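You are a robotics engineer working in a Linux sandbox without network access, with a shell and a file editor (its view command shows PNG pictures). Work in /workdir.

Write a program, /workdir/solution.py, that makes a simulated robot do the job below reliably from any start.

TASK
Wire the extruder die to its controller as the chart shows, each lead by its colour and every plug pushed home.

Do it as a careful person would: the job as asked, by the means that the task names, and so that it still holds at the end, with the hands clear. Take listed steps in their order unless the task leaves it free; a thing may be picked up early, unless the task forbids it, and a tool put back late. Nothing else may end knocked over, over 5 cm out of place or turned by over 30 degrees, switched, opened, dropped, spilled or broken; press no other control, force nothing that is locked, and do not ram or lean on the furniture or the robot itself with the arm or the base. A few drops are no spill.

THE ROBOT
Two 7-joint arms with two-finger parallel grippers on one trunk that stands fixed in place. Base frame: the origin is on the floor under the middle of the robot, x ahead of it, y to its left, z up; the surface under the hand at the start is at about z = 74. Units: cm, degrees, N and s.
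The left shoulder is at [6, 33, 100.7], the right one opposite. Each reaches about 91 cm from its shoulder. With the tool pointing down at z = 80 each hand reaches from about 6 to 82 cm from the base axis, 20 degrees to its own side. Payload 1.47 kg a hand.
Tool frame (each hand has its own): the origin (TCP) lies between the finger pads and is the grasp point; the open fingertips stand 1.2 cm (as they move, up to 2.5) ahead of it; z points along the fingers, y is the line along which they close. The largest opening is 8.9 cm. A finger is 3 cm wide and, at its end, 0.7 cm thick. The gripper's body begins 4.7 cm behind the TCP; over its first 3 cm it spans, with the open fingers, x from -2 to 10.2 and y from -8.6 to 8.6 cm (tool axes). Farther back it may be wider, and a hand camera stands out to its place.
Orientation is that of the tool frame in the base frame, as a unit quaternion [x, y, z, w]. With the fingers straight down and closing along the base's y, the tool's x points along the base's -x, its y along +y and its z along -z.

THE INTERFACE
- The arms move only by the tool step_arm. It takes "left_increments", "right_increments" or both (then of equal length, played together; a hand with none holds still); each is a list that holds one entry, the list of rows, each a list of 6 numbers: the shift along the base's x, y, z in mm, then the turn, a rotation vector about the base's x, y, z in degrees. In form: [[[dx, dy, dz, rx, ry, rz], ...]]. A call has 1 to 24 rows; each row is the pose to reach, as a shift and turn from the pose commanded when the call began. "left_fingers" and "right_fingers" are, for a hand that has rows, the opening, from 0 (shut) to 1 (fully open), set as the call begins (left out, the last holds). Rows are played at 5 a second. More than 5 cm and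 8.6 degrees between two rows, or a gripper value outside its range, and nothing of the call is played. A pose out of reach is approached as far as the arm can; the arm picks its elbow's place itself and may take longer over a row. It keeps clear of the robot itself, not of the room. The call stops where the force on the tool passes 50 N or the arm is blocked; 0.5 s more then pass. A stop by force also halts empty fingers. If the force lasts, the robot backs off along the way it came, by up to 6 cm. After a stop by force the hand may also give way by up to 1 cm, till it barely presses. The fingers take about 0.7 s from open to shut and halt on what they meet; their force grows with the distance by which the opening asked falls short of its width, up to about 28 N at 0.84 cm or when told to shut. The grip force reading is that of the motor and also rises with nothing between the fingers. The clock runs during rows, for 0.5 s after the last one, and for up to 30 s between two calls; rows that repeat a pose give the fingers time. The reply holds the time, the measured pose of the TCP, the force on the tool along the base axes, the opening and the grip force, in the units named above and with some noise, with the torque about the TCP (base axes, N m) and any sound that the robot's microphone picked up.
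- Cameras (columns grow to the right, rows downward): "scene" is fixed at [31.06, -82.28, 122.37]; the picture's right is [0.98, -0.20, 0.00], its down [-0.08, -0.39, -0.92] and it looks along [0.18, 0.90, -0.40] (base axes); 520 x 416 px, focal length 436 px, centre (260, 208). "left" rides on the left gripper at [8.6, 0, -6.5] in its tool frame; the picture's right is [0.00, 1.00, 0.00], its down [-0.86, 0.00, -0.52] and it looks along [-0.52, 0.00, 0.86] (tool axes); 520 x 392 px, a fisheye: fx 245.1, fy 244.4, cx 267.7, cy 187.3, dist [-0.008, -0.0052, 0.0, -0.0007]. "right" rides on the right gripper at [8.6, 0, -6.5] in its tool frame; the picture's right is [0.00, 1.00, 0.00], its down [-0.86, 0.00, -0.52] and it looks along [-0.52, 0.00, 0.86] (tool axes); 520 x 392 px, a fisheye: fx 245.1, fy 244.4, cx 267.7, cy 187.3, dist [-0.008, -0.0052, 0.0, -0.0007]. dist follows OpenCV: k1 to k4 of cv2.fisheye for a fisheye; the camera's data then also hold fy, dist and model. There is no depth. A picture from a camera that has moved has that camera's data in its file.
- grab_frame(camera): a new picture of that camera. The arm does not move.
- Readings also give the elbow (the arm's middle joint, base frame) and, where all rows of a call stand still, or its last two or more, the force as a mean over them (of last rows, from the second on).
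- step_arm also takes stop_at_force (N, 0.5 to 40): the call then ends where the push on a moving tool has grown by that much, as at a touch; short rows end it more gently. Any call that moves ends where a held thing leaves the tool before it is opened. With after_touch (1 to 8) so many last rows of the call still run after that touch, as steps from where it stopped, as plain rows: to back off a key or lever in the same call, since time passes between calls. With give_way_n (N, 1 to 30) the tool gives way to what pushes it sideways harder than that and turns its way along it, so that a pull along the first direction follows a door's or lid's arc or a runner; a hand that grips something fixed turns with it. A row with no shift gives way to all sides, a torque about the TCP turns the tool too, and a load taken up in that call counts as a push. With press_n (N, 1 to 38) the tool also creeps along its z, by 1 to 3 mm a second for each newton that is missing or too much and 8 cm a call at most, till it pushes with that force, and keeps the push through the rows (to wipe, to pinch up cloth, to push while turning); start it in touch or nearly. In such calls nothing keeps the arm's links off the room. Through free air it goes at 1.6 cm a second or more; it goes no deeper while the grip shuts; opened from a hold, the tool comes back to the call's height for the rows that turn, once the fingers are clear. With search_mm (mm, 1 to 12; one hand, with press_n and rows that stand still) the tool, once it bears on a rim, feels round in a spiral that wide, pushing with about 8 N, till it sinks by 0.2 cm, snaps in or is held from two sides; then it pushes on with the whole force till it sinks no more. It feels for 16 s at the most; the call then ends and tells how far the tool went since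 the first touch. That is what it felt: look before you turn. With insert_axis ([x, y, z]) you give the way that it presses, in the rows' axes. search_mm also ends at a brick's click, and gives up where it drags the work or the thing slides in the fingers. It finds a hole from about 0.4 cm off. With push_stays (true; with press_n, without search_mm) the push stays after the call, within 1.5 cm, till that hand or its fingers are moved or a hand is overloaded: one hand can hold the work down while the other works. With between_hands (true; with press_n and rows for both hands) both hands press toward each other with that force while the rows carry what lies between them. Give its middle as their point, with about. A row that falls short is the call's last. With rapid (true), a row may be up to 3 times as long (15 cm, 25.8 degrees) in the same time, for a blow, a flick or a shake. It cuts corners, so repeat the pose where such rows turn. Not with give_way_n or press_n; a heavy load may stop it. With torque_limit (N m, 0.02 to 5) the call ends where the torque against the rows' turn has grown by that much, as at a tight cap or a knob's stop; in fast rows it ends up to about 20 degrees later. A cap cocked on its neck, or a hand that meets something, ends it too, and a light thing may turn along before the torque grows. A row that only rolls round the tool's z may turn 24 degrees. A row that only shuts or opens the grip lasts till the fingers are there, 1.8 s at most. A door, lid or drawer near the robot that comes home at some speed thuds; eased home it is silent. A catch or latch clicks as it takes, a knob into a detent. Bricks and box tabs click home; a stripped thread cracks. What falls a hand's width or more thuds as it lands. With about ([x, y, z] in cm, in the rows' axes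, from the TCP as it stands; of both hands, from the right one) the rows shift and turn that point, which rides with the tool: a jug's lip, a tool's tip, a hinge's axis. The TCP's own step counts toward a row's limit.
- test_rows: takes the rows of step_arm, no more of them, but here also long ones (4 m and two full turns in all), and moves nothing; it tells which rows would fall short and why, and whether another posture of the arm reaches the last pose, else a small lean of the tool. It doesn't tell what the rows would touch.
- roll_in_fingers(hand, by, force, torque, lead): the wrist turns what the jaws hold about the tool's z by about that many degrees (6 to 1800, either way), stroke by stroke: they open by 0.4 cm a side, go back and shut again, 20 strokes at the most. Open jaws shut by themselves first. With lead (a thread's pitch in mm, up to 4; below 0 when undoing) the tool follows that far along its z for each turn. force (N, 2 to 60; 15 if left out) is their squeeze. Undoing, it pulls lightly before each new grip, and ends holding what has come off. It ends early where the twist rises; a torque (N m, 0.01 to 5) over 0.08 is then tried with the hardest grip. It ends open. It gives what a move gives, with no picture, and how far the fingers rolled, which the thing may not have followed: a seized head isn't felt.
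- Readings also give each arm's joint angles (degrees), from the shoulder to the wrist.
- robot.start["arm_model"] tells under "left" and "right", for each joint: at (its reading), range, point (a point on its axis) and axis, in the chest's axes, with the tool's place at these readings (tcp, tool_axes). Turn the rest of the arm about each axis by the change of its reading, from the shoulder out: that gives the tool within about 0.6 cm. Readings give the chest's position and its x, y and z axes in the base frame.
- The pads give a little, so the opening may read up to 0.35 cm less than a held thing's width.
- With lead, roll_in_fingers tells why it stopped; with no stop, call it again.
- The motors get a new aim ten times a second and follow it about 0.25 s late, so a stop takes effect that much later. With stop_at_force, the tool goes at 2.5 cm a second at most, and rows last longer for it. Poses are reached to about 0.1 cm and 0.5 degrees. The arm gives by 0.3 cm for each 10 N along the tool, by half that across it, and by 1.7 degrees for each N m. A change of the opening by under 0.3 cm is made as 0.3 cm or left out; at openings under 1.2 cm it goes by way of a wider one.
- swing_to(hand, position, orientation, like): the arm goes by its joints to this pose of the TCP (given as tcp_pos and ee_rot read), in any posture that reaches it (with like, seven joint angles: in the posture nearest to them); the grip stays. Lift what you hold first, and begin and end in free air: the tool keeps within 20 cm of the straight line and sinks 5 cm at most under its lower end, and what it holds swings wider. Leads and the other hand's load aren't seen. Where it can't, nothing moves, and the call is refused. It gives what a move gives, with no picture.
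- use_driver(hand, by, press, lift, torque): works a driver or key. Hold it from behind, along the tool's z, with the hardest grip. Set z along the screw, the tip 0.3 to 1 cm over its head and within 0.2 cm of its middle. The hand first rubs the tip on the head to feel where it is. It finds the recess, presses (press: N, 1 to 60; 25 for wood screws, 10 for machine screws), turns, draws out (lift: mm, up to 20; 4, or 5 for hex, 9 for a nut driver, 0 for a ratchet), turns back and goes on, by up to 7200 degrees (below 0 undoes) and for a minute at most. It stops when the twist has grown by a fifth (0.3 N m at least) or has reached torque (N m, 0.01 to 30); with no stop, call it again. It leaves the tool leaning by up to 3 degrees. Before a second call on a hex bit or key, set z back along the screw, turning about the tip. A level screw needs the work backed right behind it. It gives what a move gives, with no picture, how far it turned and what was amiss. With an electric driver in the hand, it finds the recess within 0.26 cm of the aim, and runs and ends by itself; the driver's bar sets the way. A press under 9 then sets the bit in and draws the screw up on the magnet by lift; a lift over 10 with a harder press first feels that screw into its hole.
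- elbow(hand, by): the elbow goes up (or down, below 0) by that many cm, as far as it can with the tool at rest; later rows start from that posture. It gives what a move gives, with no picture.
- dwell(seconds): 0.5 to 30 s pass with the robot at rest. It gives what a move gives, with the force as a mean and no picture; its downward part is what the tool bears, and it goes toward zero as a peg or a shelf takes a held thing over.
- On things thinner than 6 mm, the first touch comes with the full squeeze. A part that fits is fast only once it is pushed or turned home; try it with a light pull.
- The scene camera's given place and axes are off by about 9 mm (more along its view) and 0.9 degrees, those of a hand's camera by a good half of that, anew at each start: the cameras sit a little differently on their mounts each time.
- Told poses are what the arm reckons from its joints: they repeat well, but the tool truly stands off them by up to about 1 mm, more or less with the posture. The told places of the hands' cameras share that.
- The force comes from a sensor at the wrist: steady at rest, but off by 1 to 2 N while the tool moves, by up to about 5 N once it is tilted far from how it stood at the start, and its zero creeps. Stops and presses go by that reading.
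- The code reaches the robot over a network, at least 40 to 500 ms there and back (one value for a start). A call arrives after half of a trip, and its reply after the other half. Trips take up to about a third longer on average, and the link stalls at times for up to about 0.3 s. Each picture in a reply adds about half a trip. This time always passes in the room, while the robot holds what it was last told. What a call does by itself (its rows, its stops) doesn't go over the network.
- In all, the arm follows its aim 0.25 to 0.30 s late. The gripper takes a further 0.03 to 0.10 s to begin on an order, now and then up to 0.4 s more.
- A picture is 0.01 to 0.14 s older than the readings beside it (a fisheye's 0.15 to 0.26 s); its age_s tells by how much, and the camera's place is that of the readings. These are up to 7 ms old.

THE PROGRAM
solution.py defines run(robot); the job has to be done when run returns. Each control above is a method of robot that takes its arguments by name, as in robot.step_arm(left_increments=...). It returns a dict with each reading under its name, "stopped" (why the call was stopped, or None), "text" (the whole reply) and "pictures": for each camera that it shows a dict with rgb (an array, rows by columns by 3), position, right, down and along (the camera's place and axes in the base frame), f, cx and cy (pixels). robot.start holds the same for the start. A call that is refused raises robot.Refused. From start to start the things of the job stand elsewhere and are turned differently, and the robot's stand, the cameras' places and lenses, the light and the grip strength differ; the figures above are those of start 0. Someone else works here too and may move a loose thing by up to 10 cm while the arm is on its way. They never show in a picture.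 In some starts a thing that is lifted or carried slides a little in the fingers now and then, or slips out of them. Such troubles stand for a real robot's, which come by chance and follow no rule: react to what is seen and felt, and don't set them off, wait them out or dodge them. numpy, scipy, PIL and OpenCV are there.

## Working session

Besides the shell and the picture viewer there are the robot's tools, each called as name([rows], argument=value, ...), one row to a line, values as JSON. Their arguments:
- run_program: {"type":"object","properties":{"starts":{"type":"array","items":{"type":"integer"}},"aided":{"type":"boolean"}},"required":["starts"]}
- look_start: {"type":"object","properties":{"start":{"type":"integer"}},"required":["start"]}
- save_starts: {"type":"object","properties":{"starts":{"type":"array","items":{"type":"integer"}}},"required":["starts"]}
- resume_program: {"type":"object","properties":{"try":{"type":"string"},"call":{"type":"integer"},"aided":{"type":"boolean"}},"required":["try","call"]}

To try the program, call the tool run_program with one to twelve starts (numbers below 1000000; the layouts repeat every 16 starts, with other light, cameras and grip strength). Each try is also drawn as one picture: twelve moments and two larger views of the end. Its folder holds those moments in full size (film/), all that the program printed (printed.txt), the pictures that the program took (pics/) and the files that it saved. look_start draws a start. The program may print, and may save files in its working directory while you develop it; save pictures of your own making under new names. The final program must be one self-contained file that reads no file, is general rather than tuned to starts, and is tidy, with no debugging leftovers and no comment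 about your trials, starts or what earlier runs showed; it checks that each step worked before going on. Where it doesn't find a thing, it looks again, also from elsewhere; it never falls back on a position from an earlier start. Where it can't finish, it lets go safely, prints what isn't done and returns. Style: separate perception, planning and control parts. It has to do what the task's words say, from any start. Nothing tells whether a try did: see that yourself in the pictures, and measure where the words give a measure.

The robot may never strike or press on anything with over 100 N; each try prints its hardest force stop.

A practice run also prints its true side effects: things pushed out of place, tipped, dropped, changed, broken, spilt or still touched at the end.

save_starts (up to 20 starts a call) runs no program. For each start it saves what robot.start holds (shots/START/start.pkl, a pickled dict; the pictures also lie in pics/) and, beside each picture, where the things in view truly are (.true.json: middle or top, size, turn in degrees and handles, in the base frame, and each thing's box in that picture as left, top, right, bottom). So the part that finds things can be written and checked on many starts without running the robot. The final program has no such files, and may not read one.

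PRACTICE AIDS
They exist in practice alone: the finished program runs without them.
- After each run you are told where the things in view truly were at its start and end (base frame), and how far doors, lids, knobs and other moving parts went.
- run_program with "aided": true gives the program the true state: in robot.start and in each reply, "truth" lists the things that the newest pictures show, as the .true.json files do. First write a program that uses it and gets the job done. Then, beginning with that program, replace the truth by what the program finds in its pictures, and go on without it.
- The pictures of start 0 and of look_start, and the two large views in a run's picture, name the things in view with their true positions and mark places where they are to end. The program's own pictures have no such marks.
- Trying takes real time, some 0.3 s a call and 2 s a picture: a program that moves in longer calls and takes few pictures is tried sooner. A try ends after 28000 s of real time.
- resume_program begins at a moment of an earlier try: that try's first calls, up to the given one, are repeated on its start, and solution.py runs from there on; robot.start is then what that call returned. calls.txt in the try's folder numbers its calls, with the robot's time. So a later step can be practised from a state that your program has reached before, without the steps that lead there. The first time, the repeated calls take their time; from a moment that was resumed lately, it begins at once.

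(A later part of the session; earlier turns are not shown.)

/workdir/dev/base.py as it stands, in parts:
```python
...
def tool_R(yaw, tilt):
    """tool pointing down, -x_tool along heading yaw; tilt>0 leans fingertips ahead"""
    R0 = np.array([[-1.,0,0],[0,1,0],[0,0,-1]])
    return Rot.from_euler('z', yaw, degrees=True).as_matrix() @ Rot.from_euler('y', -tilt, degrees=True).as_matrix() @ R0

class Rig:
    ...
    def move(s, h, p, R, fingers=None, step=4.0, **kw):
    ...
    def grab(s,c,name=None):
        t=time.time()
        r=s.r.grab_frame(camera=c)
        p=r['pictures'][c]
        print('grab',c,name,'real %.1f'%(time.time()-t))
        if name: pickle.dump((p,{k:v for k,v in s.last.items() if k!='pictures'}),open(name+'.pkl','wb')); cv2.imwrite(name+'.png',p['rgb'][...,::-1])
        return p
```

run_program(starts=[0], aided=true)

```text
start 0: the program ran to its end; ended at 31 s after 27 calls; force stops 0; side effects: none; picture: runs/002_start0/film.png
truly, at the start (base frame, cm): yellow lead middle [31.9, 10.9, 74.3]; yellow plug middle [30.3, 37.2, 74.6], turned 3.0 degrees; yellow plug middle [33.2, -15.4, 74.6], turned -179.0 degrees; red lead middle [32.9, 0.4, 74.4]; red plug middle [28.3, 26.3, 74.6], turned 7.0 degrees; red plug middle [34.7, -25.4, 74.6], turned -173.0 degrees; blue lead middle [32.3, -6.1, 74.2]; blue plug middle [27.7, 19.0, 74.6], turned 4.0 degrees; blue plug middle [38.6, -31.1, 74.6], turned -168.0 degrees; green lead middle [49.8, 12.0, 74.2]; green plug middle [48.0, 38.3, 74.6], turned 4.0 degrees; green plug middle [51.8, -14.2, 74.6], turned -176.0 degrees; black lead middle [38.8, -2.4, 74.2]; black plug middle [35.0, 23.4, 74.6], turned 9.0 degrees; black plug middle [42.8, -28.2, 74.6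], turned -171.0 degrees; heater controller middle [62.8, -11.9, 81.2], turned -96.0 degrees
truly, at the end (base frame, cm): yellow lead middle [31.9, 10.9, 74.3]; yellow plug middle [30.3, 37.2, 74.6], turned 3.0 degrees; yellow plug middle [33.2, -15.4, 74.6], turned -179.0 degrees; red lead middle [32.9, 0.4, 74.4]; red plug middle [28.3, 26.3, 74.6], turned 7.0 degrees; red plug middle [34.7, -25.4, 74.6], turned -173.0 degrees; blue lead middle [32.3, -6.1, 74.2]; blue plug middle [38.6, -31.1, 74.6], turned -168.0 degrees; green lead middle [49.8, 12.0, 74.2]; green plug middle [48.0, 38.3, 74.6], turned 4.0 degrees; green plug middle [51.8, -14.2, 74.6], turned -176.0 degrees; black lead middle [38.8, -2.4, 74.2]; black plug middle [42.8, -28.2, 74.6], turned -171.0 degrees; heater controller middle [62.8, -11.9, 81.2], turned -96.0 degrees; extruder die middle [61.5, 21.6, 85.7], turned -85.0 degrees
001, 0.0]
left_contact_force: [0.3, -0.2, -0.1]
left_moment: [0.03, 0.04, 0.0]
left_finger_gap: 8.88
left_finger_force: 0.1
left_joint angles: [69.1, -32.2, -28.3, 118.6, -14.6, 90.4, -135.5]
left_elbow: [4.1, 44.8, 127.99]
right_tcp_pos: [45.91, -10.53, 87.94]
right_ee_rot: [0.05, 0.984, -0.011, 0.173]
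right_contact_force: [0.3, 0.1, 0.3]
right_moment: [-0.02, 0.07, 0.02]
right_finger_gap: 8.88
right_finger_force: 0.0
right_joint angles: [69.4, -3.7, -37.1, 140.9, -30.3, 29.6, -117.2]
right_elbow: [9.8, -32.02, 130.21]
right joints allow a turn about the tool's z of: [290.0, -60.0]
chest position: [-0.01, -0.01, 100.7]
chest axes: [[1.0, 0.0, 0.0], [0.0, 1.0, 0.0001], [0.0, -0.0001, 1.0]]
grab right c1 real 2.1
move right [ 50.  -10.5  83. ] -> [ 50.04 -10.45  83.02] rot err 0.31 F [0.6, -0.2, 0.3] gap 8.88 None [] t 3.6 real 0.9
grab right c2 real 1.3
move right [ 52 -16  81] -> [ 52.01 -16.06  81.01] rot err 0.41 F [0.0, 0.1, 0.2] gap 8.88 None [] t 5.2 real 1.1
grab right c3 real 1.4
move left [46 22 88] -> [46.03 22.02 87.98] rot err 0.30 F [-0.4, 0.1, -0.1] gap 8.88 None [] t 7.8 real 2.4
grab left d1 real 1.3
move left [50 22 83] -> [49.94 22.05 82.98] rot err 0.53 F [-0.3, 0.3, 0.2] gap 8.88 None [] t 9.4 real 1.5
grab left d2 real 1.2
move left [52 16 81] -> [51.98 15.98 81.07] rot err 0.23 F [-0.4, 0.3, -0.1] gap 8.88 None [] t 11.0 real 1.4
grab left d3 real 1.5
grab scene s1 real 0.8
move right [ 45 -20  92] -> [ 45.03 -20.02  92.02] rot err 0.41 F [0.3, 0.2, 0.0] gap 8.88 None [] t 13.3 real 1.7
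move right [ 38.6 -31.1  80. ] -> [ 38.57 -31.07  79.93] rot err 0.38 F [0.3, -0.1, 0.1] gap 8.88 None [] t 16.2 real 2.4
grab right p1 real 1.3
move right [ 42.8 -28.2  78. ] -> [ 42.86 -28.18  78.02] rot err 0.41 F [0.2, -0.1, 0.1] gap 8.88 None [] t 18.0 real 1.1
grab right p2 real 1.6
move right [ 38.6 -31.1  82. ] -> [ 38.51 -31.09  82.  ] rot err 0.41 F [0.1, -0.1, -0.2] gap 8.88 None [] t 19.8 real 1.1
move right [ 38.6 -31.1  78. ] -> [ 38.66 -31.09  78.02] rot err 0.21 F [-0.2, 0.4, 0.0] gap 8.88 None [] t 23.1 real 3.0
grab right p3 real 2.4
move left [45 20 92] -> [44.97 20.01 92.03] rot err 0.28 F [-0.1, -0.2, 0.0] gap 8.88 None [] t 25.1 real 1.9
move left [27.7 19.  80. ] -> [27.72 19.07 79.99] rot err 0.29 F [-0.2, 0.0, 0.0] gap 8.88 None [] t 28.4 real 3.5
grab left p4 real 2.8
move left [30.3 37.2 78. ] -> [30.29 37.15 77.93] rot err 0.31 F [-0.2, 0.1, -0.1] gap 8.88 None [] t 30.6 real 2.0
grab left p5 real 1.7
grab scene s2 real 1.0
```

```bash
cd /workdir; ls runs/002_start0 runs/002_start0/*/; head -c 600 runs/002_start0/printed.txt; echo; head -5 runs/002_start0/calls.txt | cut -c1-300
cat > dev/mont.py <<'EOF'
import sys,cv2,numpy as np
def mont(ims,cols,out=None,scale=1.0):
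    ims=[cv2.imread(i) if isinstance(i,str) else i for i in ims]
    ims=[cv2.cvtColor(i,cv2.COLOR_GRAY2BGR) if i.ndim==2 else i for i in ims]
    if scale!=1: ims=[cv2.resize(i,None,fx=scale,fy=scale,interpolation=cv2.INTER_CUBIC if scale>1 else cv2.INTER_AREA) for i in ims]
    H=max(i.shape[0] for i in ims);W=max(i.shape[1] for i in ims)
    rows=(len(ims)+cols-1)//cols
    M=np.zeros((rows*H,cols*W,3),np.uint8)
    for k,i in enumerate(ims): M[k//cols*H:k//cols*H+i.shape[0],k%cols*W:k%cols*W+i.shape[1]]=i
    if out: cv2.imwrite(out,M)
    return M
if __name__=='__main__':
    mont(sys.argv[4:],int(sys.argv[2]),sys.argv[1],float(sys.argv[3]))
EOF
find . -name 'c1.png'
```

```text
runs/002_start0:
c1.pkl
c1.png
c2.pkl
c2.png
c3.pkl
c3.png
calls.txt
d1.pkl
d1.png
d2.pkl
d2.png
d3.pkl
d3.png
film
film.png
p1.pkl
p1.png
p2.pkl
p2.png
p3.pkl
p3.png
p4.pkl
p4.png
p5.pkl
p5.png
pics
printed.txt
s1.pkl
s1.png
s2.pkl
s2.png
solution.py

runs/002_start0/film/:
00_0s.png
01_5s.png
02_5s.png
03_11s.png
04_12s.png
05_18s.png
06_18s.png
07_23s.png
08_28s.png
09_31s.png
10_31s.png
11_31s.png

runs/002_start0/pics/:
000_left.json
000_left.png
000_right.json
000_right.png
000_scene.json
000_scene.png
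002_right.json
002_right.png
004_right.json
004_right.png
007_right.json
007_right.png
009_left.json
009_left.png
011_left.json
011_left.png
014_left.json
014_left.png
015_scene.json
015_scene.png
018_right.json
018_right.png
021_right.json
021_right.png
025_right.json
025_right.png
029_left.json
029_left.png
031_left.json
031_left.png
032_scene.json
032_scene.png
/workdir/runs/002_start0 ['.link', 'solution.py', 'printed.txt', 'pics']
[{'name': 'yellow lead', 'centre': [31.9, 10.9, 74.3], 'corners': [[33.2, -13.0, 74.6], [30.4, 34.8, 74.6], [30.4, 34.8, 74.6], [33.2, -13.0, 74.6]], 'top_z': 74.6}, {'name': 'yellow plug', 'centre': [30.3, 37.2, 74.6], 'size': [1.3, 1.2, 5.2], 'yaw': 3.0, 'tilt': 90, 'foot_top_z': [74.0, 75.2]}, {'name': 'yellow plug', 'centre': [33.2, -15.4, 74.6], 'size': [1.3, 1.2, 5.2], 'yaw': -179.0, 'tilt': 90, 'foot_top_z': [74.0, 75.2]}, {'name': 'red lead', 'centre': [32.9, 0.4, 74.4], 'corners': [[34.5, -23.3, 74.6], [28.5, 24.
1 2.0 s step_arm
2 2.2 s grab_frame
3 3.6 s step_arm
4 3.8 s grab_frame
5 5.2 s step_arm
./runs/002_start0/c1.png
```

```bash
cd /workdir/runs/002_start0; python3 ../../dev/mont.py ../../pics/a.png 3 1 c1.png c2.png c3.png d1.png d2.png d3.png;  python3 ../../dev/mont.py ../../pics/b.png 3 1 p1.png p2.png p3.png p4.png p5.png s1.png
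```

```text
(no output)
```

View /workdir/pics/a.png

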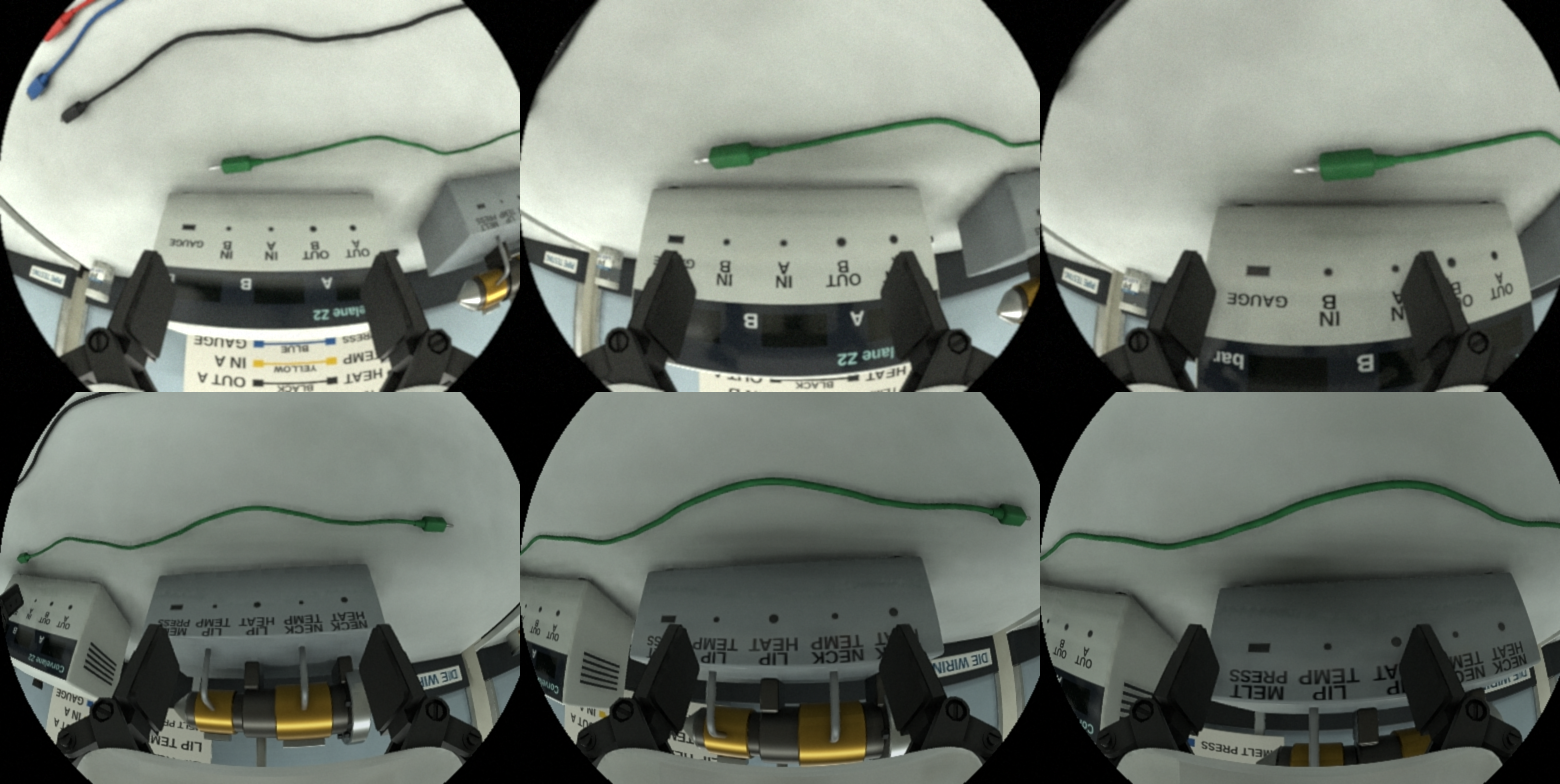

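View /workdir/pics/b.png

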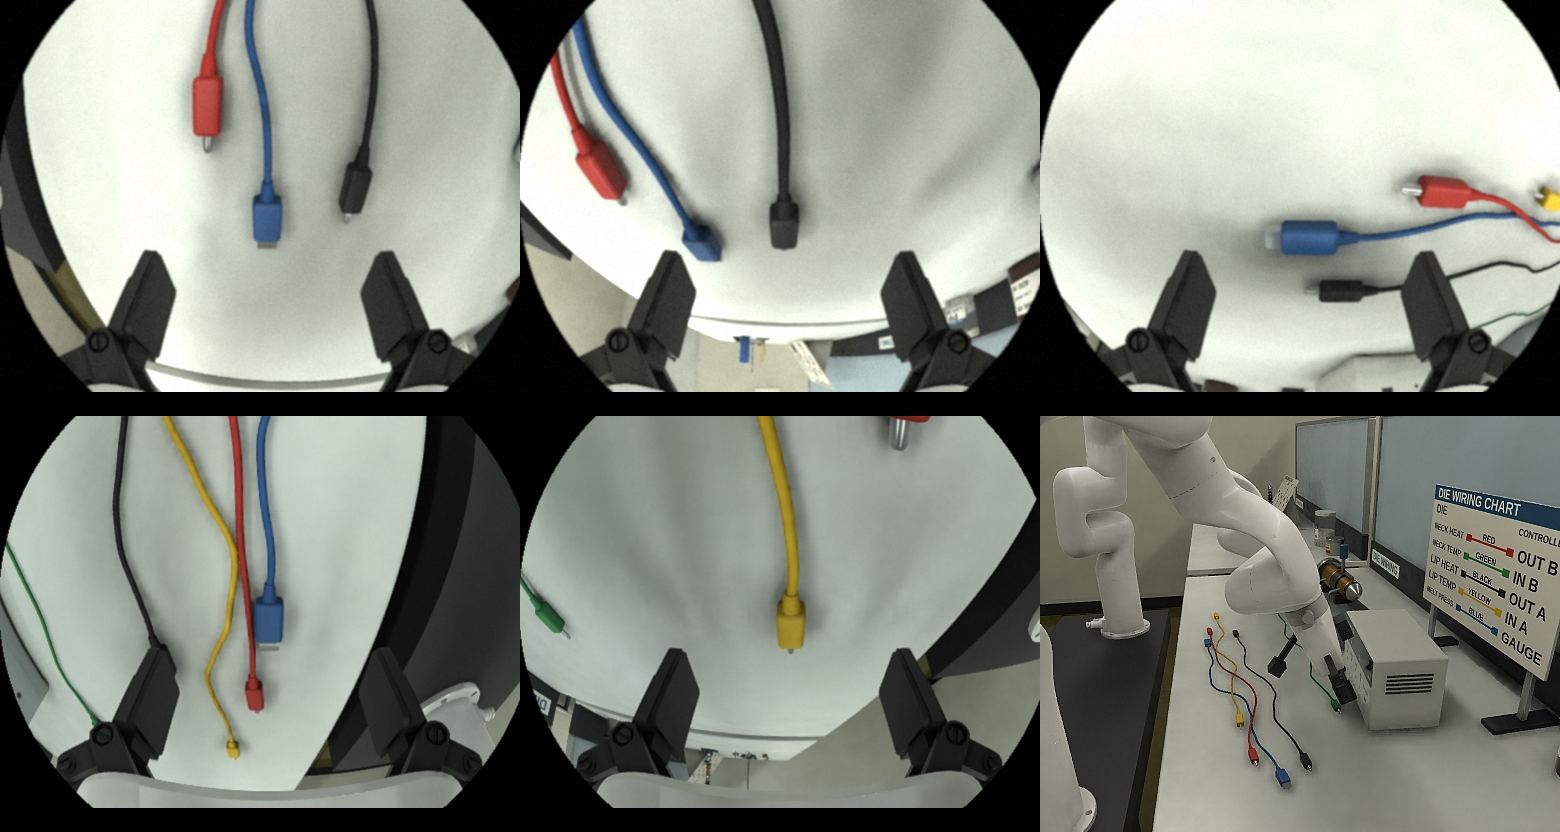

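```bash
cd /workdir/runs/002_start0; cat > ../../dev/cam.py <<'EOF'
import numpy as np, cv2, json, pickle
def load(path):
    c=json.load(open(path[:-4]+'.json')); c['rgb']=cv2.imread(path)[...,::-1].copy(); return c
def axes(c): return np.array([c['right'],c['down'],c['along']],float)
def project(c,P):
    q=(np.asarray(P,float)-np.array(c['position']))@axes(c).T
    if 'dist' not in c: return np.stack([c['f']*q[...,0]/q[...,2]+c['cx'],c['f']*q[...,1]/q[...,2]+c['cy']],-1)
    r=np.hypot(q[...,0],q[...,1])+1e-12; th=np.arctan2(r,q[...,2]); k=c['dist']
    td=th*(1+k[0]*th**2+k[1]*th**4+k[2]*th**6+k[3]*th**8)
    return np.stack([c['f']*td*q[...,0]/r+c['cx'],c['fy']*td*q[...,1]/r+c['cy']],-1)
def ray(c,uv):
    uv=np.asarray(uv,float)
    x=(uv[...,0]-c['cx'])/c['f']; y=(uv[...,1]-c['cy'])/c.get('fy',c['f'])
    if 'dist' not in c:
        d=np.stack([x,y,np.ones_like(x)],-1); d/=np.linalg.norm(d,axis=-1,keepdims=True); return d@axes(c)
    td=np.hypot(x,y)+1e-12; th=td.copy(); k=c['dist']
    for _ in range(8): th=td/(1+k[0]*th**2+k[1]*th**4+k[2]*th**6+k[3]*th**8)
    return np.stack([np.sin(th)*x/td,np.sin(th)*y/td,np.cos(th)],-1)@axes(c)
def warp(c,o,u,v,ur,vr,res):
    U,V=np.meshgrid(np.arange(*ur,res),np.arange(*vr,res))
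    P=np.array(o)+U[...,None]*np.array(u)+V[...,None]*np.array(v)
    m=project(c,P).astype(np.float32)
    return cv2.remap(c['rgb'],m[...,0],m[...,1],cv2.INTER_CUBIC)
def tri(cs,uvs):
    A=np.zeros((3,3));b=np.zeros(3)
    for c,uv in zip(cs,uvs):
        d=ray(c,uv);M=np.eye(3)-np.outer(d,d);A+=M;b+=M@np.array(c['position'])
    return np.linalg.solve(A,b)
EOF
python3 - <<'EOF'
import sys; sys.path.insert(0,'/workdir/dev')
from cam import *; from mont import mont
L=lambda n: pickle.load(open(n+'.pkl','rb'))[0]
ims=[]
for n,c,yaw,hx in [('c1',(62.8,-11.9),-6,6.5),('c2',(62.8,-11.9),-6,6.5),('c3',(62.8,-11.9),-6,6.5),('d1',(61.5,21.6),5,6.5),('d2',(61.5,21.6),5,6.5),('d3',(61.5,21.6),5,6.5)]:
    a=np.radians(yaw); nrm=np.array([np.cos(a),np.sin(a),0]); u=np.array([np.sin(a),-np.cos(a),0])
    o=np.array([*c,74.])-hx*nrm
    im=warp(L(n),o,u,[0,0,-1],(-13,13),(-15,1),0.05)[...,::-1].copy()
    for k in range(-12,13,2): cv2.line(im,(int((k+13)*20),300),(int((k+13)*20),310),(0,0,255))
    for k in range(0,15): cv2.line(im,(0,int((15-k)*20)),(10,int((15-k)*20)),(0,0,255))
    ims.append(im)
mont(ims,3,'/workdir/pics/a.png')
z=lambda n,x,y,w=60: cv2.resize(cv2.imread(n+'.png')[y-w*3//4:y+w*3//4,x-w:x+w],None,fx=4,fy=4,interpolation=cv2.INTER_CUBIC)
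mont([z('p1',268,215),z('p3',270,238),z('p4',268,205),z('p3',410,190),z('c3',305,165),z('c3',250,270)],3,'/workdir/pics/b.png')
EOF
```

```text
(no output)
```

View /workdir/pics/a.png

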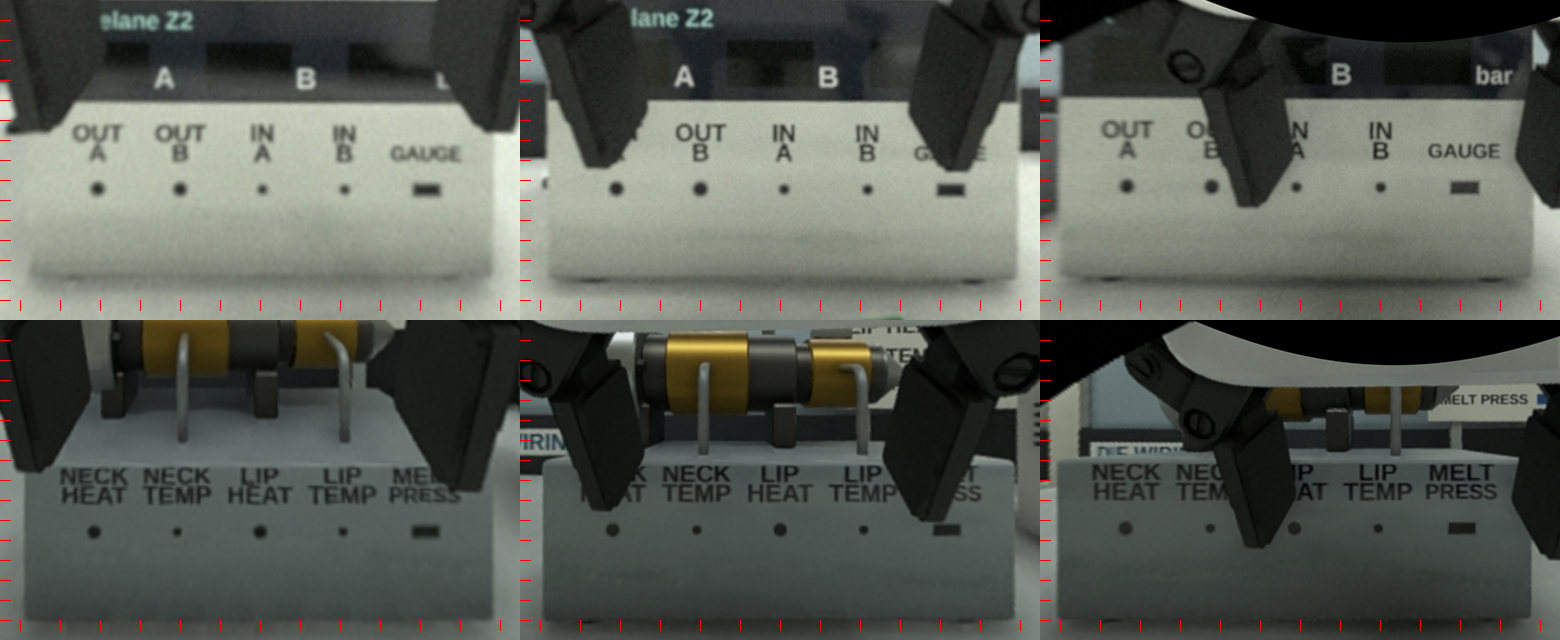

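View /workdir/pics/b.png

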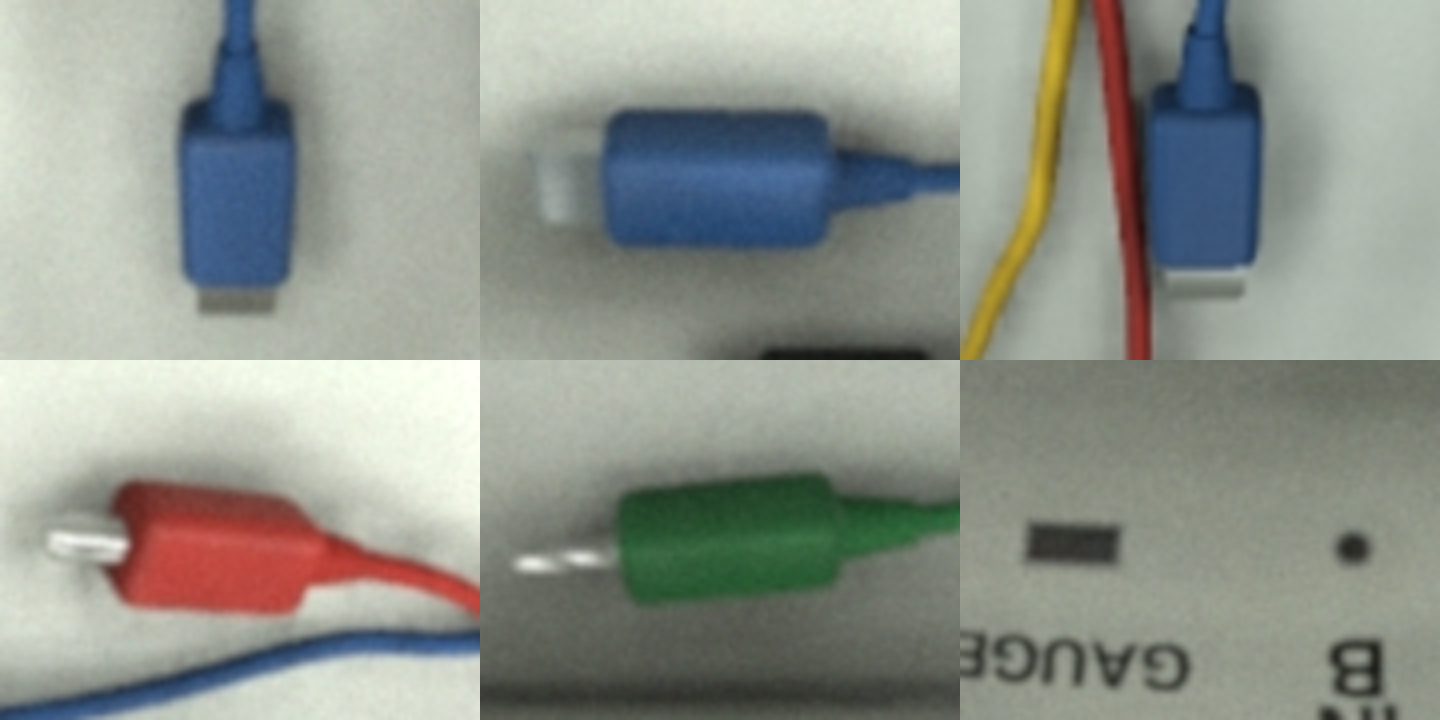

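```bash
cd /workdir; cat > dev/e2.py <<'EOF'
def run(robot):
    g=Rig(robot)
    T={t['name']:t for t in robot.start['truth']}
    g.move('right',[42,-14,100],tool_R(0,10)); g.move('left',[42,22,100],tool_R(0,10))
    known={0:((62.8,-11.9,-6),(61.5,21.6,5))}
    for h,(cx,cy,yaw) in zip(['right','left'],known[0]):
        a=np.radians(yaw); n=np.array([np.cos(a),np.sin(a),0]); u=np.array([np.sin(a),-np.cos(a),0])
        o=np.array([cx,cy,79.])-6.5*n
        k=0
        for dy,back,side,up,tilt,f in [(0,9,0,8,15,1),(0,5,0,6,15,1),(35,7,0,7,15,1),(60,7,-3,7,10,1),(-35,7,0,7,15,1),(-60,7,3,7,10,1),(0,8,0,5,40,1),(0,10,0,6,-10,1),(0,5,5,5,15,1),(0,5,-5,5,15,1),(0,6,0,6,15,0.15),(0,6,0,6,15,0.3),(0,14,0,14,15,1)]:
            g.move(h,o-back*n+side*u+[0,0,up],tool_R(yaw+dy,tilt),fingers=f); g.last=robot.dwell(seconds=0.5); g.grab(h,f'{h}{k}'); k+=1
        g.move(h,[42,-24 if h=='right' else 24,100],tool_R(0,10))
    # the right camera looks at the left hand from its side
    g.move('left',[45,12,88],tool_R(0,0),fingers=0.15)
    for k,(p,yaw,tilt) in enumerate([([45,-3,92],90,30),([40,-3,92],75,40)]):
        g.move('right',p,tool_R(yaw,tilt)); g.grab('right',f'side{k}')
    g.grab('scene','s')
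EOF
cat dev/base.py dev/e2.py > solution.py
```

```text
(no output)
```

run_program(starts=[0,16,32], aided=true)

```text
start 0: the program ran to its end; ended at 101 s after 88 calls; force stops 0; side effects: none; picture: runs/003_start0/film.png
truly, at the start (base frame, cm): yellow lead middle [31.9, 10.9, 74.3]; yellow plug middle [30.3, 37.2, 74.6], turned 3.0 degrees; yellow plug middle [33.2, -15.4, 74.6], turned -179.0 degrees; red lead middle [32.9, 0.4, 74.4]; red plug middle [28.3, 26.3, 74.6], turned 7.0 degrees; red plug middle [34.7, -25.4, 74.6], turned -173.0 degrees; blue lead middle [32.3, -6.1, 74.2]; blue plug middle [27.7, 19.0, 74.6], turned 4.0 degrees; blue plug middle [38.6, -31.1, 74.6], turned -168.0 degrees; green lead middle [49.8, 12.0, 74.2]; green plug middle [48.0, 38.3, 74.6], turned 4.0 degrees; green plug middle [51.8, -14.2, 74.6], turned -176.0 degrees; black lead middle [38.8, -2.4, 74.2]; black plug middle [35.0, 23.4, 74.6], turned 9.0 degrees; black plug middle [42.8, -28.2, 74.6], turned -171.0 degrees; heater controller middle [62.8, -11.9, 81.2], turned -96.0 degrees
truly, at the end (base frame, cm): yellow lead middle [31.9, 10.9, 74.3]; yellow plug middle [30.3, 37.2, 74.6], turned 3.0 degrees; red lead middle [32.9, 0.4, 74.4]; red plug middle [28.3, 26.3, 74.6], turned 7.0 degrees; blue lead middle [32.3, -6.1, 74.2]; blue plug middle [27.7, 19.0, 74.6], turned 4.0 degrees; green lead middle [49.8, 12.0, 74.2]; green plug middle [48.0, 38.3, 74.6], turned 4.0 degrees; green plug middle [51.8, -14.2, 74.6], turned -176.0 degrees; black lead middle [38.8, -2.4, 74.2]; black plug middle [35.0, 23.4, 74.6], turned 9.0 degrees; black plug middle [42.8, -28.2, 74.6], turned -171.0 degrees; extruder die middle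 [61.5, 21.6, 85.7], turned -85.0 degrees; heater controller middle [62.8, -11.9, 81.2], turned -96.0 degrees; wiring chart middle [83.0, -8.6, 93.2], turned -89.0 degrees
ht [ 42 -24 100] -> [ 41.98 -24.13  99.95] rot err 0.27 F [0.2, -0.1, -0.1] gap 8.88 None [] t 49.6 real 1.8
move left [46.06 20.25 87.  ] -> [46.1  20.32 87.01] rot err 0.36 F [0.1, 0.0, -0.2] gap 8.88 None [] t 51.3 real 1.9
grab left left0 real 1.3
move left [50.04 20.6  85.  ] -> [49.98 20.59 84.98] rot err 0.16 F [-0.2, 0.1, 0.2] gap 8.88 None [] t 54.1 real 1.4
grab left left1 real 1.5
move left [48.05 20.42 86.  ] -> [48.11 20.39 85.99] rot err 0.36 F [-0.3, -0.1, -0.4] gap 8.88 None [] t 57.5 real 1.7
grab left left2 real 1.3
move left [47.79 23.41 86.  ] -> [47.8  23.42 85.99] rot err 0.40 F [-0.1, -0.1, 0.1] gap 8.88 None [] t 60.7 real 1.5
grab left left3 real 1.2
move left [48.05 20.42 86.  ] -> [48.02 20.42 86.03] rot err 0.18 F [0.0, 0.1, 0.2] gap 8.88 None [] t 65.4 real 2.7
grab left left4 real 2.5
move left [48.31 17.43 86.  ] -> [48.31 17.42 85.98] rot err 0.30 F [-0.1, -0.1, 0.0] gap 8.88 None [] t 68.6 real 1.6
grab left left5 real 1.7
move left [47.06 20.34 84.  ] -> [47.08 20.33 83.97] rot err 0.12 F [-0.5, 0.5, -0.2] gap 8.88 None [] t 72.8 real 2.9
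grab left left6 real 1.4
move left [45.06 20.16 85.  ] -> [45.   20.14 85.01] rot err 0.19 F [0.1, 0.0, 0.1] gap 8.88 None [] t 76.5 real 2.2
grab left left7 real 1.3
move left [50.48 15.62 84.  ] -> [50.5  15.58 84.06] rot err 0.38 F [-0.1, 0.3, 0.0] gap 8.88 None [] t 79.7 real 1.7
grab left left8 real 1.3
move left [49.61 25.58 84.  ] -> [49.62 25.59 83.97] rot err 0.49 F [-0.4, -0.1, 0.0] gap 8.88 None [] t 82.7 real 1.6
grab left left9 real 1.6
move left [49.05 20.51 85.  ] -> [49.01 20.5  85.03] rot err 0.16 F [-0.3, 0.1, -0.1] gap 1.35 None [] t 85.5 real 1.3
grab left left10 real 1.2
move left [49.05 20.51 85.  ] -> [49.12 20.49 85.02] rot err 0.44 F [-0.4, 0.2, 0.2] gap 2.65 None [] t 88.0 real 1.1
grab left left11 real 1.6
move left [41.08 19.81 93.  ] -> [41.1  19.82 92.96] rot err 0.25 F [-0.3, -0.2, 0.1] gap 8.88 None [] t 91.0 real 1.6
grab left left12 real 1.3
move left [ 42  24 100] -> [ 41.88  23.96 100.  ] rot err 0.19 F [0.1, 0.1, 0.0] gap 8.88 None [] t 94.0 real 1.3
move left [45 12 88] -> [45.06 12.01 88.03] rot err 0.32 F [-0.1, -0.1, 0.1] gap 1.35 None [] t 95.9 real 1.8
move right [45 -3 92] -> [44.37 -6.14 93.13] rot err 14.44 F [-0.1, -0.1, -0.2] gap 8.88 None [] t 98.9 real 4.2
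grab right side0 real 1.4
move right [40 -3 92] -> [40.05 -3.1  92.09] rot err 0.48 F [0.1, -0.1, -0.1] gap 8.88 None [] t 100.5 real 1.5
grab right side1 real 1.3
grab scene s real 0.7

start 16: the program ran to its end; ended at 90 s after 88 calls; force stops 0; side effects: none; picture: runs/003_start16/film.png
truly, at the start (base frame, cm): yellow lead middle [31.9, 10.9, 74.3]; yellow plug middle [30.3, 37.2, 74.6], turned 3.0 degrees; yellow plug middle [33.2, -15.4, 74.6], turned -179.0 degrees; red lead middle [32.9, 0.4, 74.4]; red plug middle [28.3, 26.3, 74.6], turned 7.0 degrees; red plug middle [34.7, -25.4, 74.6], turned -173.0 degrees; blue lead middle [32.3, -6.1, 74.2]; blue plug middle [27.7, 19.0, 74.6], turned 4.0 degrees; blue plug middle [38.6, -31.1, 74.6], turned -168.0 degrees; green lead middle [49.8, 12.0, 74.2]; green plug middle [48.0, 38.2, 74.6], turned 4.0 degrees; green plug middle [51.8, -14.2, 74.6], turned -176.0 degrees; black lead middle [38.8, -2.4, 74.2]; black plug middle [35.0, 23.4, 74.6], turned 9.0 degrees; black plug middle [42.8, -28.2, 74.6], turned -171.0 degrees; heater controller middle [62.8, -11.9, 81.2], turned -96.0 degrees
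truly, at the end (base frame, cm): yellow lead middle [31.9, 10.9, 74.3]; yellow plug middle [30.3, 37.2, 74.6], turned 3.0 degrees; yellow plug middle [33.2, -15.4, 74.6], turned -179.0 degrees; red lead middle [32.9, 0.4, 74.4]; red plug middle [28.3, 26.3, 74.6], turned 7.0 degrees; red plug middle [34.7, -25.4, 74.6], turned -173.0 degrees; blue lead middle [32.3, -6.1, 74.2]; blue plug middle [27.7, 19.0, 74.6], turned 4.0 degrees; green lead middle [49.8, 12.0, 74.2]; green plug middle [48.0, 38.2, 74.6], turned 4.0 degrees; green plug middle [51.8, -14.2, 74.6], turned -176.0 degrees; black lead middle [38.8, -2.4, 74.2]; black plug middle [35.0, 23.4, 74.6], turned 9.0 degrees; black plug middle [42.8, -28.2, 74.6], turned -171.0 degrees; extruder die middle [61.5, 21.6, 85.7], turned -85.0 degrees; heater controller middle [62.8, -11.9, 81.2], turned -96.0 degrees
 42 -24 100] -> [ 41.99 -24.04 100.05] rot err 0.46 F [0.2, 0.1, -0.1] gap 8.85 None [] t 43.7 real 1.6
move left [46.06 20.25 87.  ] -> [46.09 20.3  87.06] rot err 0.17 F [0.1, 0.0, -0.3] gap 8.88 None [] t 45.3 real 1.1
grab left left0 real 1.2
move left [50.04 20.6  85.  ] -> [50.12 20.54 84.95] rot err 0.46 F [0.0, -0.2, -0.5] gap 8.88 None [] t 47.8 real 1.1
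grab left left1 real 1.1
move left [48.05 20.42 86.  ] -> [48.05 20.38 86.02] rot err 0.50 F [0.4, -0.7, 0.4] gap 8.88 None [] t 50.8 real 1.8
grab left left2 real 1.2
move left [47.79 23.41 86.  ] -> [47.73 23.45 85.98] rot err 0.14 F [0.4, -0.6, 0.5] gap 8.88 None [] t 53.6 real 1.5
grab left left3 real 1.1
move left [48.05 20.42 86.  ] -> [48.11 20.43 86.02] rot err 0.36 F [-0.4, 0.2, -1.1] gap 8.88 None [] t 58.0 real 2.1
grab left left4 real 1.5
move left [48.31 17.43 86.  ] -> [48.31 17.38 85.98] rot err 0.40 F [-0.3, 0.2, -0.7] gap 8.88 None [] t 60.8 real 1.5
grab left left5 real 1.1
move left [47.06 20.34 84.  ] -> [47.05 20.38 84.04] rot err 0.58 F [-0.2, -0.2, -0.7] gap 8.88 None [] t 64.6 real 2.6
grab left left6 real 1.8
move left [45.06 20.16 85.  ] -> [45.07 20.11 84.96] rot err 0.38 F [-0.1, -0.5, 0.3] gap 8.88 None [] t 68.1 real 2.4
grab left left7 real 1.7
move left [50.48 15.62 84.  ] -> [50.47 15.63 83.98] rot err 0.35 F [-0.1, -0.2, -0.3] gap 8.88 None [] t 70.9 real 1.6
grab left left8 real 1.2
move left [49.61 25.58 84.  ] -> [49.62 25.56 84.05] rot err 0.33 F [0.0, -0.3, -0.3] gap 8.88 None [] t 73.5 real 1.3
grab left left9 real 1.1
move left [49.05 20.51 85.  ] -> [49.08 20.49 84.97] rot err 0.06 F [0.2, -0.1, -0.2] gap 1.37 None [] t 75.9 real 1.1
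grab left left10 real 1.2
move left [49.05 20.51 85.  ] -> [49.08 20.53 85.05] rot err 0.11 F [0.1, -0.1, -0.4] gap 2.63 None [] t 78.2 real 1.1
grab left left11 real 1.2
move left [41.08 19.81 93.  ] -> [41.06 19.83 92.94] rot err 0.17 F [0.1, -0.2, -0.6] gap 8.88 None [] t 80.8 real 1.1
grab left left12 real 1.5
move left [ 42  24 100] -> [ 41.98  23.97 100.04] rot err 0.26 F [-0.1, -0.2, -0.3] gap 8.88 None [] t 83.4 real 1.5
move left [45 12 88] -> [45.01 12.01 88.03] rot err 0.36 F [-0.2, -0.3, 0.5] gap 1.32 None [] t 85.2 real 1.8
move right [45 -3 92] -> [44.37 -6.16 93.23] rot err 14.47 F [0.1, 0.1, -0.1] gap 8.85 None [] t 88.3 real 2.6
grab right side0 real 1.7
move right [40 -3 92] -> [40.08 -3.09 92.  ] rot err 0.25 F [0.4, 0.1, -0.1] gap 8.85 None [] t 89.6 real 0.9
grab right side1 real 1.2
grab scene s real 0.7

start 32: the program ran to its end; ended at 97 s after 88 calls; force stops 0; side effects: none; picture: runs/003_start32/film.png
truly, at the start (base frame, cm): yellow lead middle [31.9, 10.9, 74.3]; yellow plug middle [30.3, 37.2, 74.6], turned 3.0 degrees; yellow plug middle [33.2, -15.4, 74.6], turned -179.0 degrees; red lead middle [32.9, 0.4, 74.4]; red plug middle [28.3, 26.3, 74.6], turned 7.0 degrees; red plug middle [34.7, -25.4, 74.6], turned -173.0 degrees; blue lead middle [32.3, -6.1, 74.2]; blue plug middle [27.7, 19.0, 74.6], turned 4.0 degrees; blue plug middle [38.6, -31.1, 74.6], turned -168.0 degrees; green lead middle [49.8, 12.0, 74.2]; green plug middle [48.0, 38.3, 74.6], turned 4.0 degrees; green plug middle [51.8, -14.2, 74.6], turned -176.0 degrees; black lead middle [38.8, -2.4, 74.2]; black plug middle [35.0, 23.4, 74.6], turned 9.0 degrees; black plug middle [42.8, -28.2, 74.6], turned -171.0 degrees; extruder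 die middle [61.5, 21.6, 85.7], turned -85.0 degrees
truly, at the end (base frame, cm): yellow lead middle [31.9, 10.9, 74.3]; yellow plug middle [30.3, 37.2, 74.6], turned 3.0 degrees; yellow plug middle [33.2, -15.4, 74.6], turned -179.0 degrees; red lead middle [32.9, 0.4, 74.4]; red plug middle [28.3, 26.3, 74.6], turned 7.0 degrees; blue lead middle [32.3, -6.1, 74.2]; blue plug middle [27.7, 19.0, 74.6], turned 4.0 degrees; green lead middle [49.8, 12.0, 74.2]; green plug middle [48.0, 38.3, 74.6], turned 4.0 degrees; green plug middle [51.8, -14.2, 74.6], turned -176.0 degrees; black lead middle [38.8, -2.4, 74.2]; black plug middle [35.0, 23.4, 74.6], turned 9.0 degrees; black plug middle [42.8, -28.2, 74.6], turned -171.0 degrees; extruder die middle [61.5, 21.6, 85.7], turned -85.0 degrees; heater controller middle [62.8, -11.9, 81.2], turned -96.0 degrees; wiring chart middle [83.0, -8.6, 93.2], turned -89.0 degrees
ight [ 42 -24 100] -> [ 41.91 -24.09 100.01] rot err 0.15 F [0.0, 0.2, 0.0] gap 8.88 None [] t 46.4 real 1.1
move left [46.06 20.25 87.  ] -> [46.04 20.33 87.04] rot err 0.33 F [0.0, 0.4, -0.1] gap 8.88 None [] t 48.0 real 1.1
grab left left0 real 1.5
move left [50.04 20.6  85.  ] -> [50.08 20.62 84.93] rot err 0.36 F [-0.5, 0.3, -0.2] gap 8.88 None [] t 50.7 real 1.2
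grab left left1 real 1.2
move left [48.05 20.42 86.  ] -> [48.05 20.36 86.04] rot err 0.41 F [0.0, 0.5, -0.4] gap 8.88 None [] t 53.9 real 2.1
grab left left2 real 1.6
move left [47.79 23.41 86.  ] -> [47.82 23.4  86.08] rot err 0.35 F [-0.3, -0.2, 0.2] gap 8.88 None [] t 57.0 real 1.2
grab left left3 real 1.2
move left [48.05 20.42 86.  ] -> [48.1  20.41 86.07] rot err 0.28 F [-0.3, 0.2, -0.3] gap 8.88 None [] t 61.7 real 3.3
grab left left4 real 1.2
move left [48.31 17.43 86.  ] -> [48.31 17.44 85.95] rot err 0.32 F [-0.4, 0.6, 0.0] gap 8.88 None [] t 64.7 real 1.7
grab left left5 real 1.2
move left [47.06 20.34 84.  ] -> [47.04 20.32 84.  ] rot err 0.16 F [0.1, 0.8, -0.7] gap 8.88 None [] t 68.7 real 2.0
grab left left6 real 1.9
move left [45.06 20.16 85.  ] -> [45.04 20.12 85.  ] rot err 0.34 F [0.1, 0.2, -0.3] gap 8.88 None [] t 72.3 real 2.3
grab left left7 real 1.7
move left [50.48 15.62 84.  ] -> [50.49 15.6  84.06] rot err 0.23 F [-0.2, 0.5, -0.1] gap 8.88 None [] t 75.3 real 1.8
grab left left8 real 1.3
move left [49.61 25.58 84.  ] -> [49.56 25.54 83.99] rot err 0.11 F [-0.3, 0.3, -0.3] gap 8.88 None [] t 78.1 real 1.5
grab left left9 real 1.2
move left [49.05 20.51 85.  ] -> [49.08 20.52 84.99] rot err 0.11 F [-0.2, 0.4, -0.2] gap 1.36 None [] t 80.7 real 1.5
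grab left left10 real 1.2
move left [49.05 20.51 85.  ] -> [49.07 20.55 84.98] rot err 0.10 F [-0.1, 0.4, -0.3] gap 2.64 None [] t 83.2 real 0.9
grab left left11 real 1.2
move left [41.08 19.81 93.  ] -> [41.03 19.83 93.  ] rot err 0.17 F [-0.2, 0.5, 0.0] gap 8.84 None [] t 86.0 real 1.1
grab left left12 real 1.4
move left [ 42  24 100] -> [ 41.97  23.95 100.02] rot err 0.26 F [-0.2, 0.2, -0.1] gap 8.84 None [] t 88.8 real 1.5
move left [45 12 88] -> [45.02 12.04 87.99] rot err 0.41 F [-0.4, 0.0, -0.1] gap 1.36 None [] t 90.7 real 1.9
move right [45 -3 92] -> [44.45 -6.21 93.32] rot err 14.71 F [0.0, 0.0, -0.3] gap 8.88 None [] t 94.5 real 4.1
grab right side0 real 1.7
move right [40 -3 92] -> [40.05 -2.98 91.97] rot err 0.13 F [0.1, -0.1, -0.4] gap 8.88 None [] t 96.7 real 2.0
grab right side1 real 1.3
grab scene s real 0.7
```

```bash
cd /workdir/runs/003_start16; python3 ../../dev/mont.py ../../pics/a.png 4 0.75 right2.png right3.png right5.png right6.png right10.png right12.png left1.png left3.png left10.png left12.png side1.png s.png
```

```text
(no output)
```

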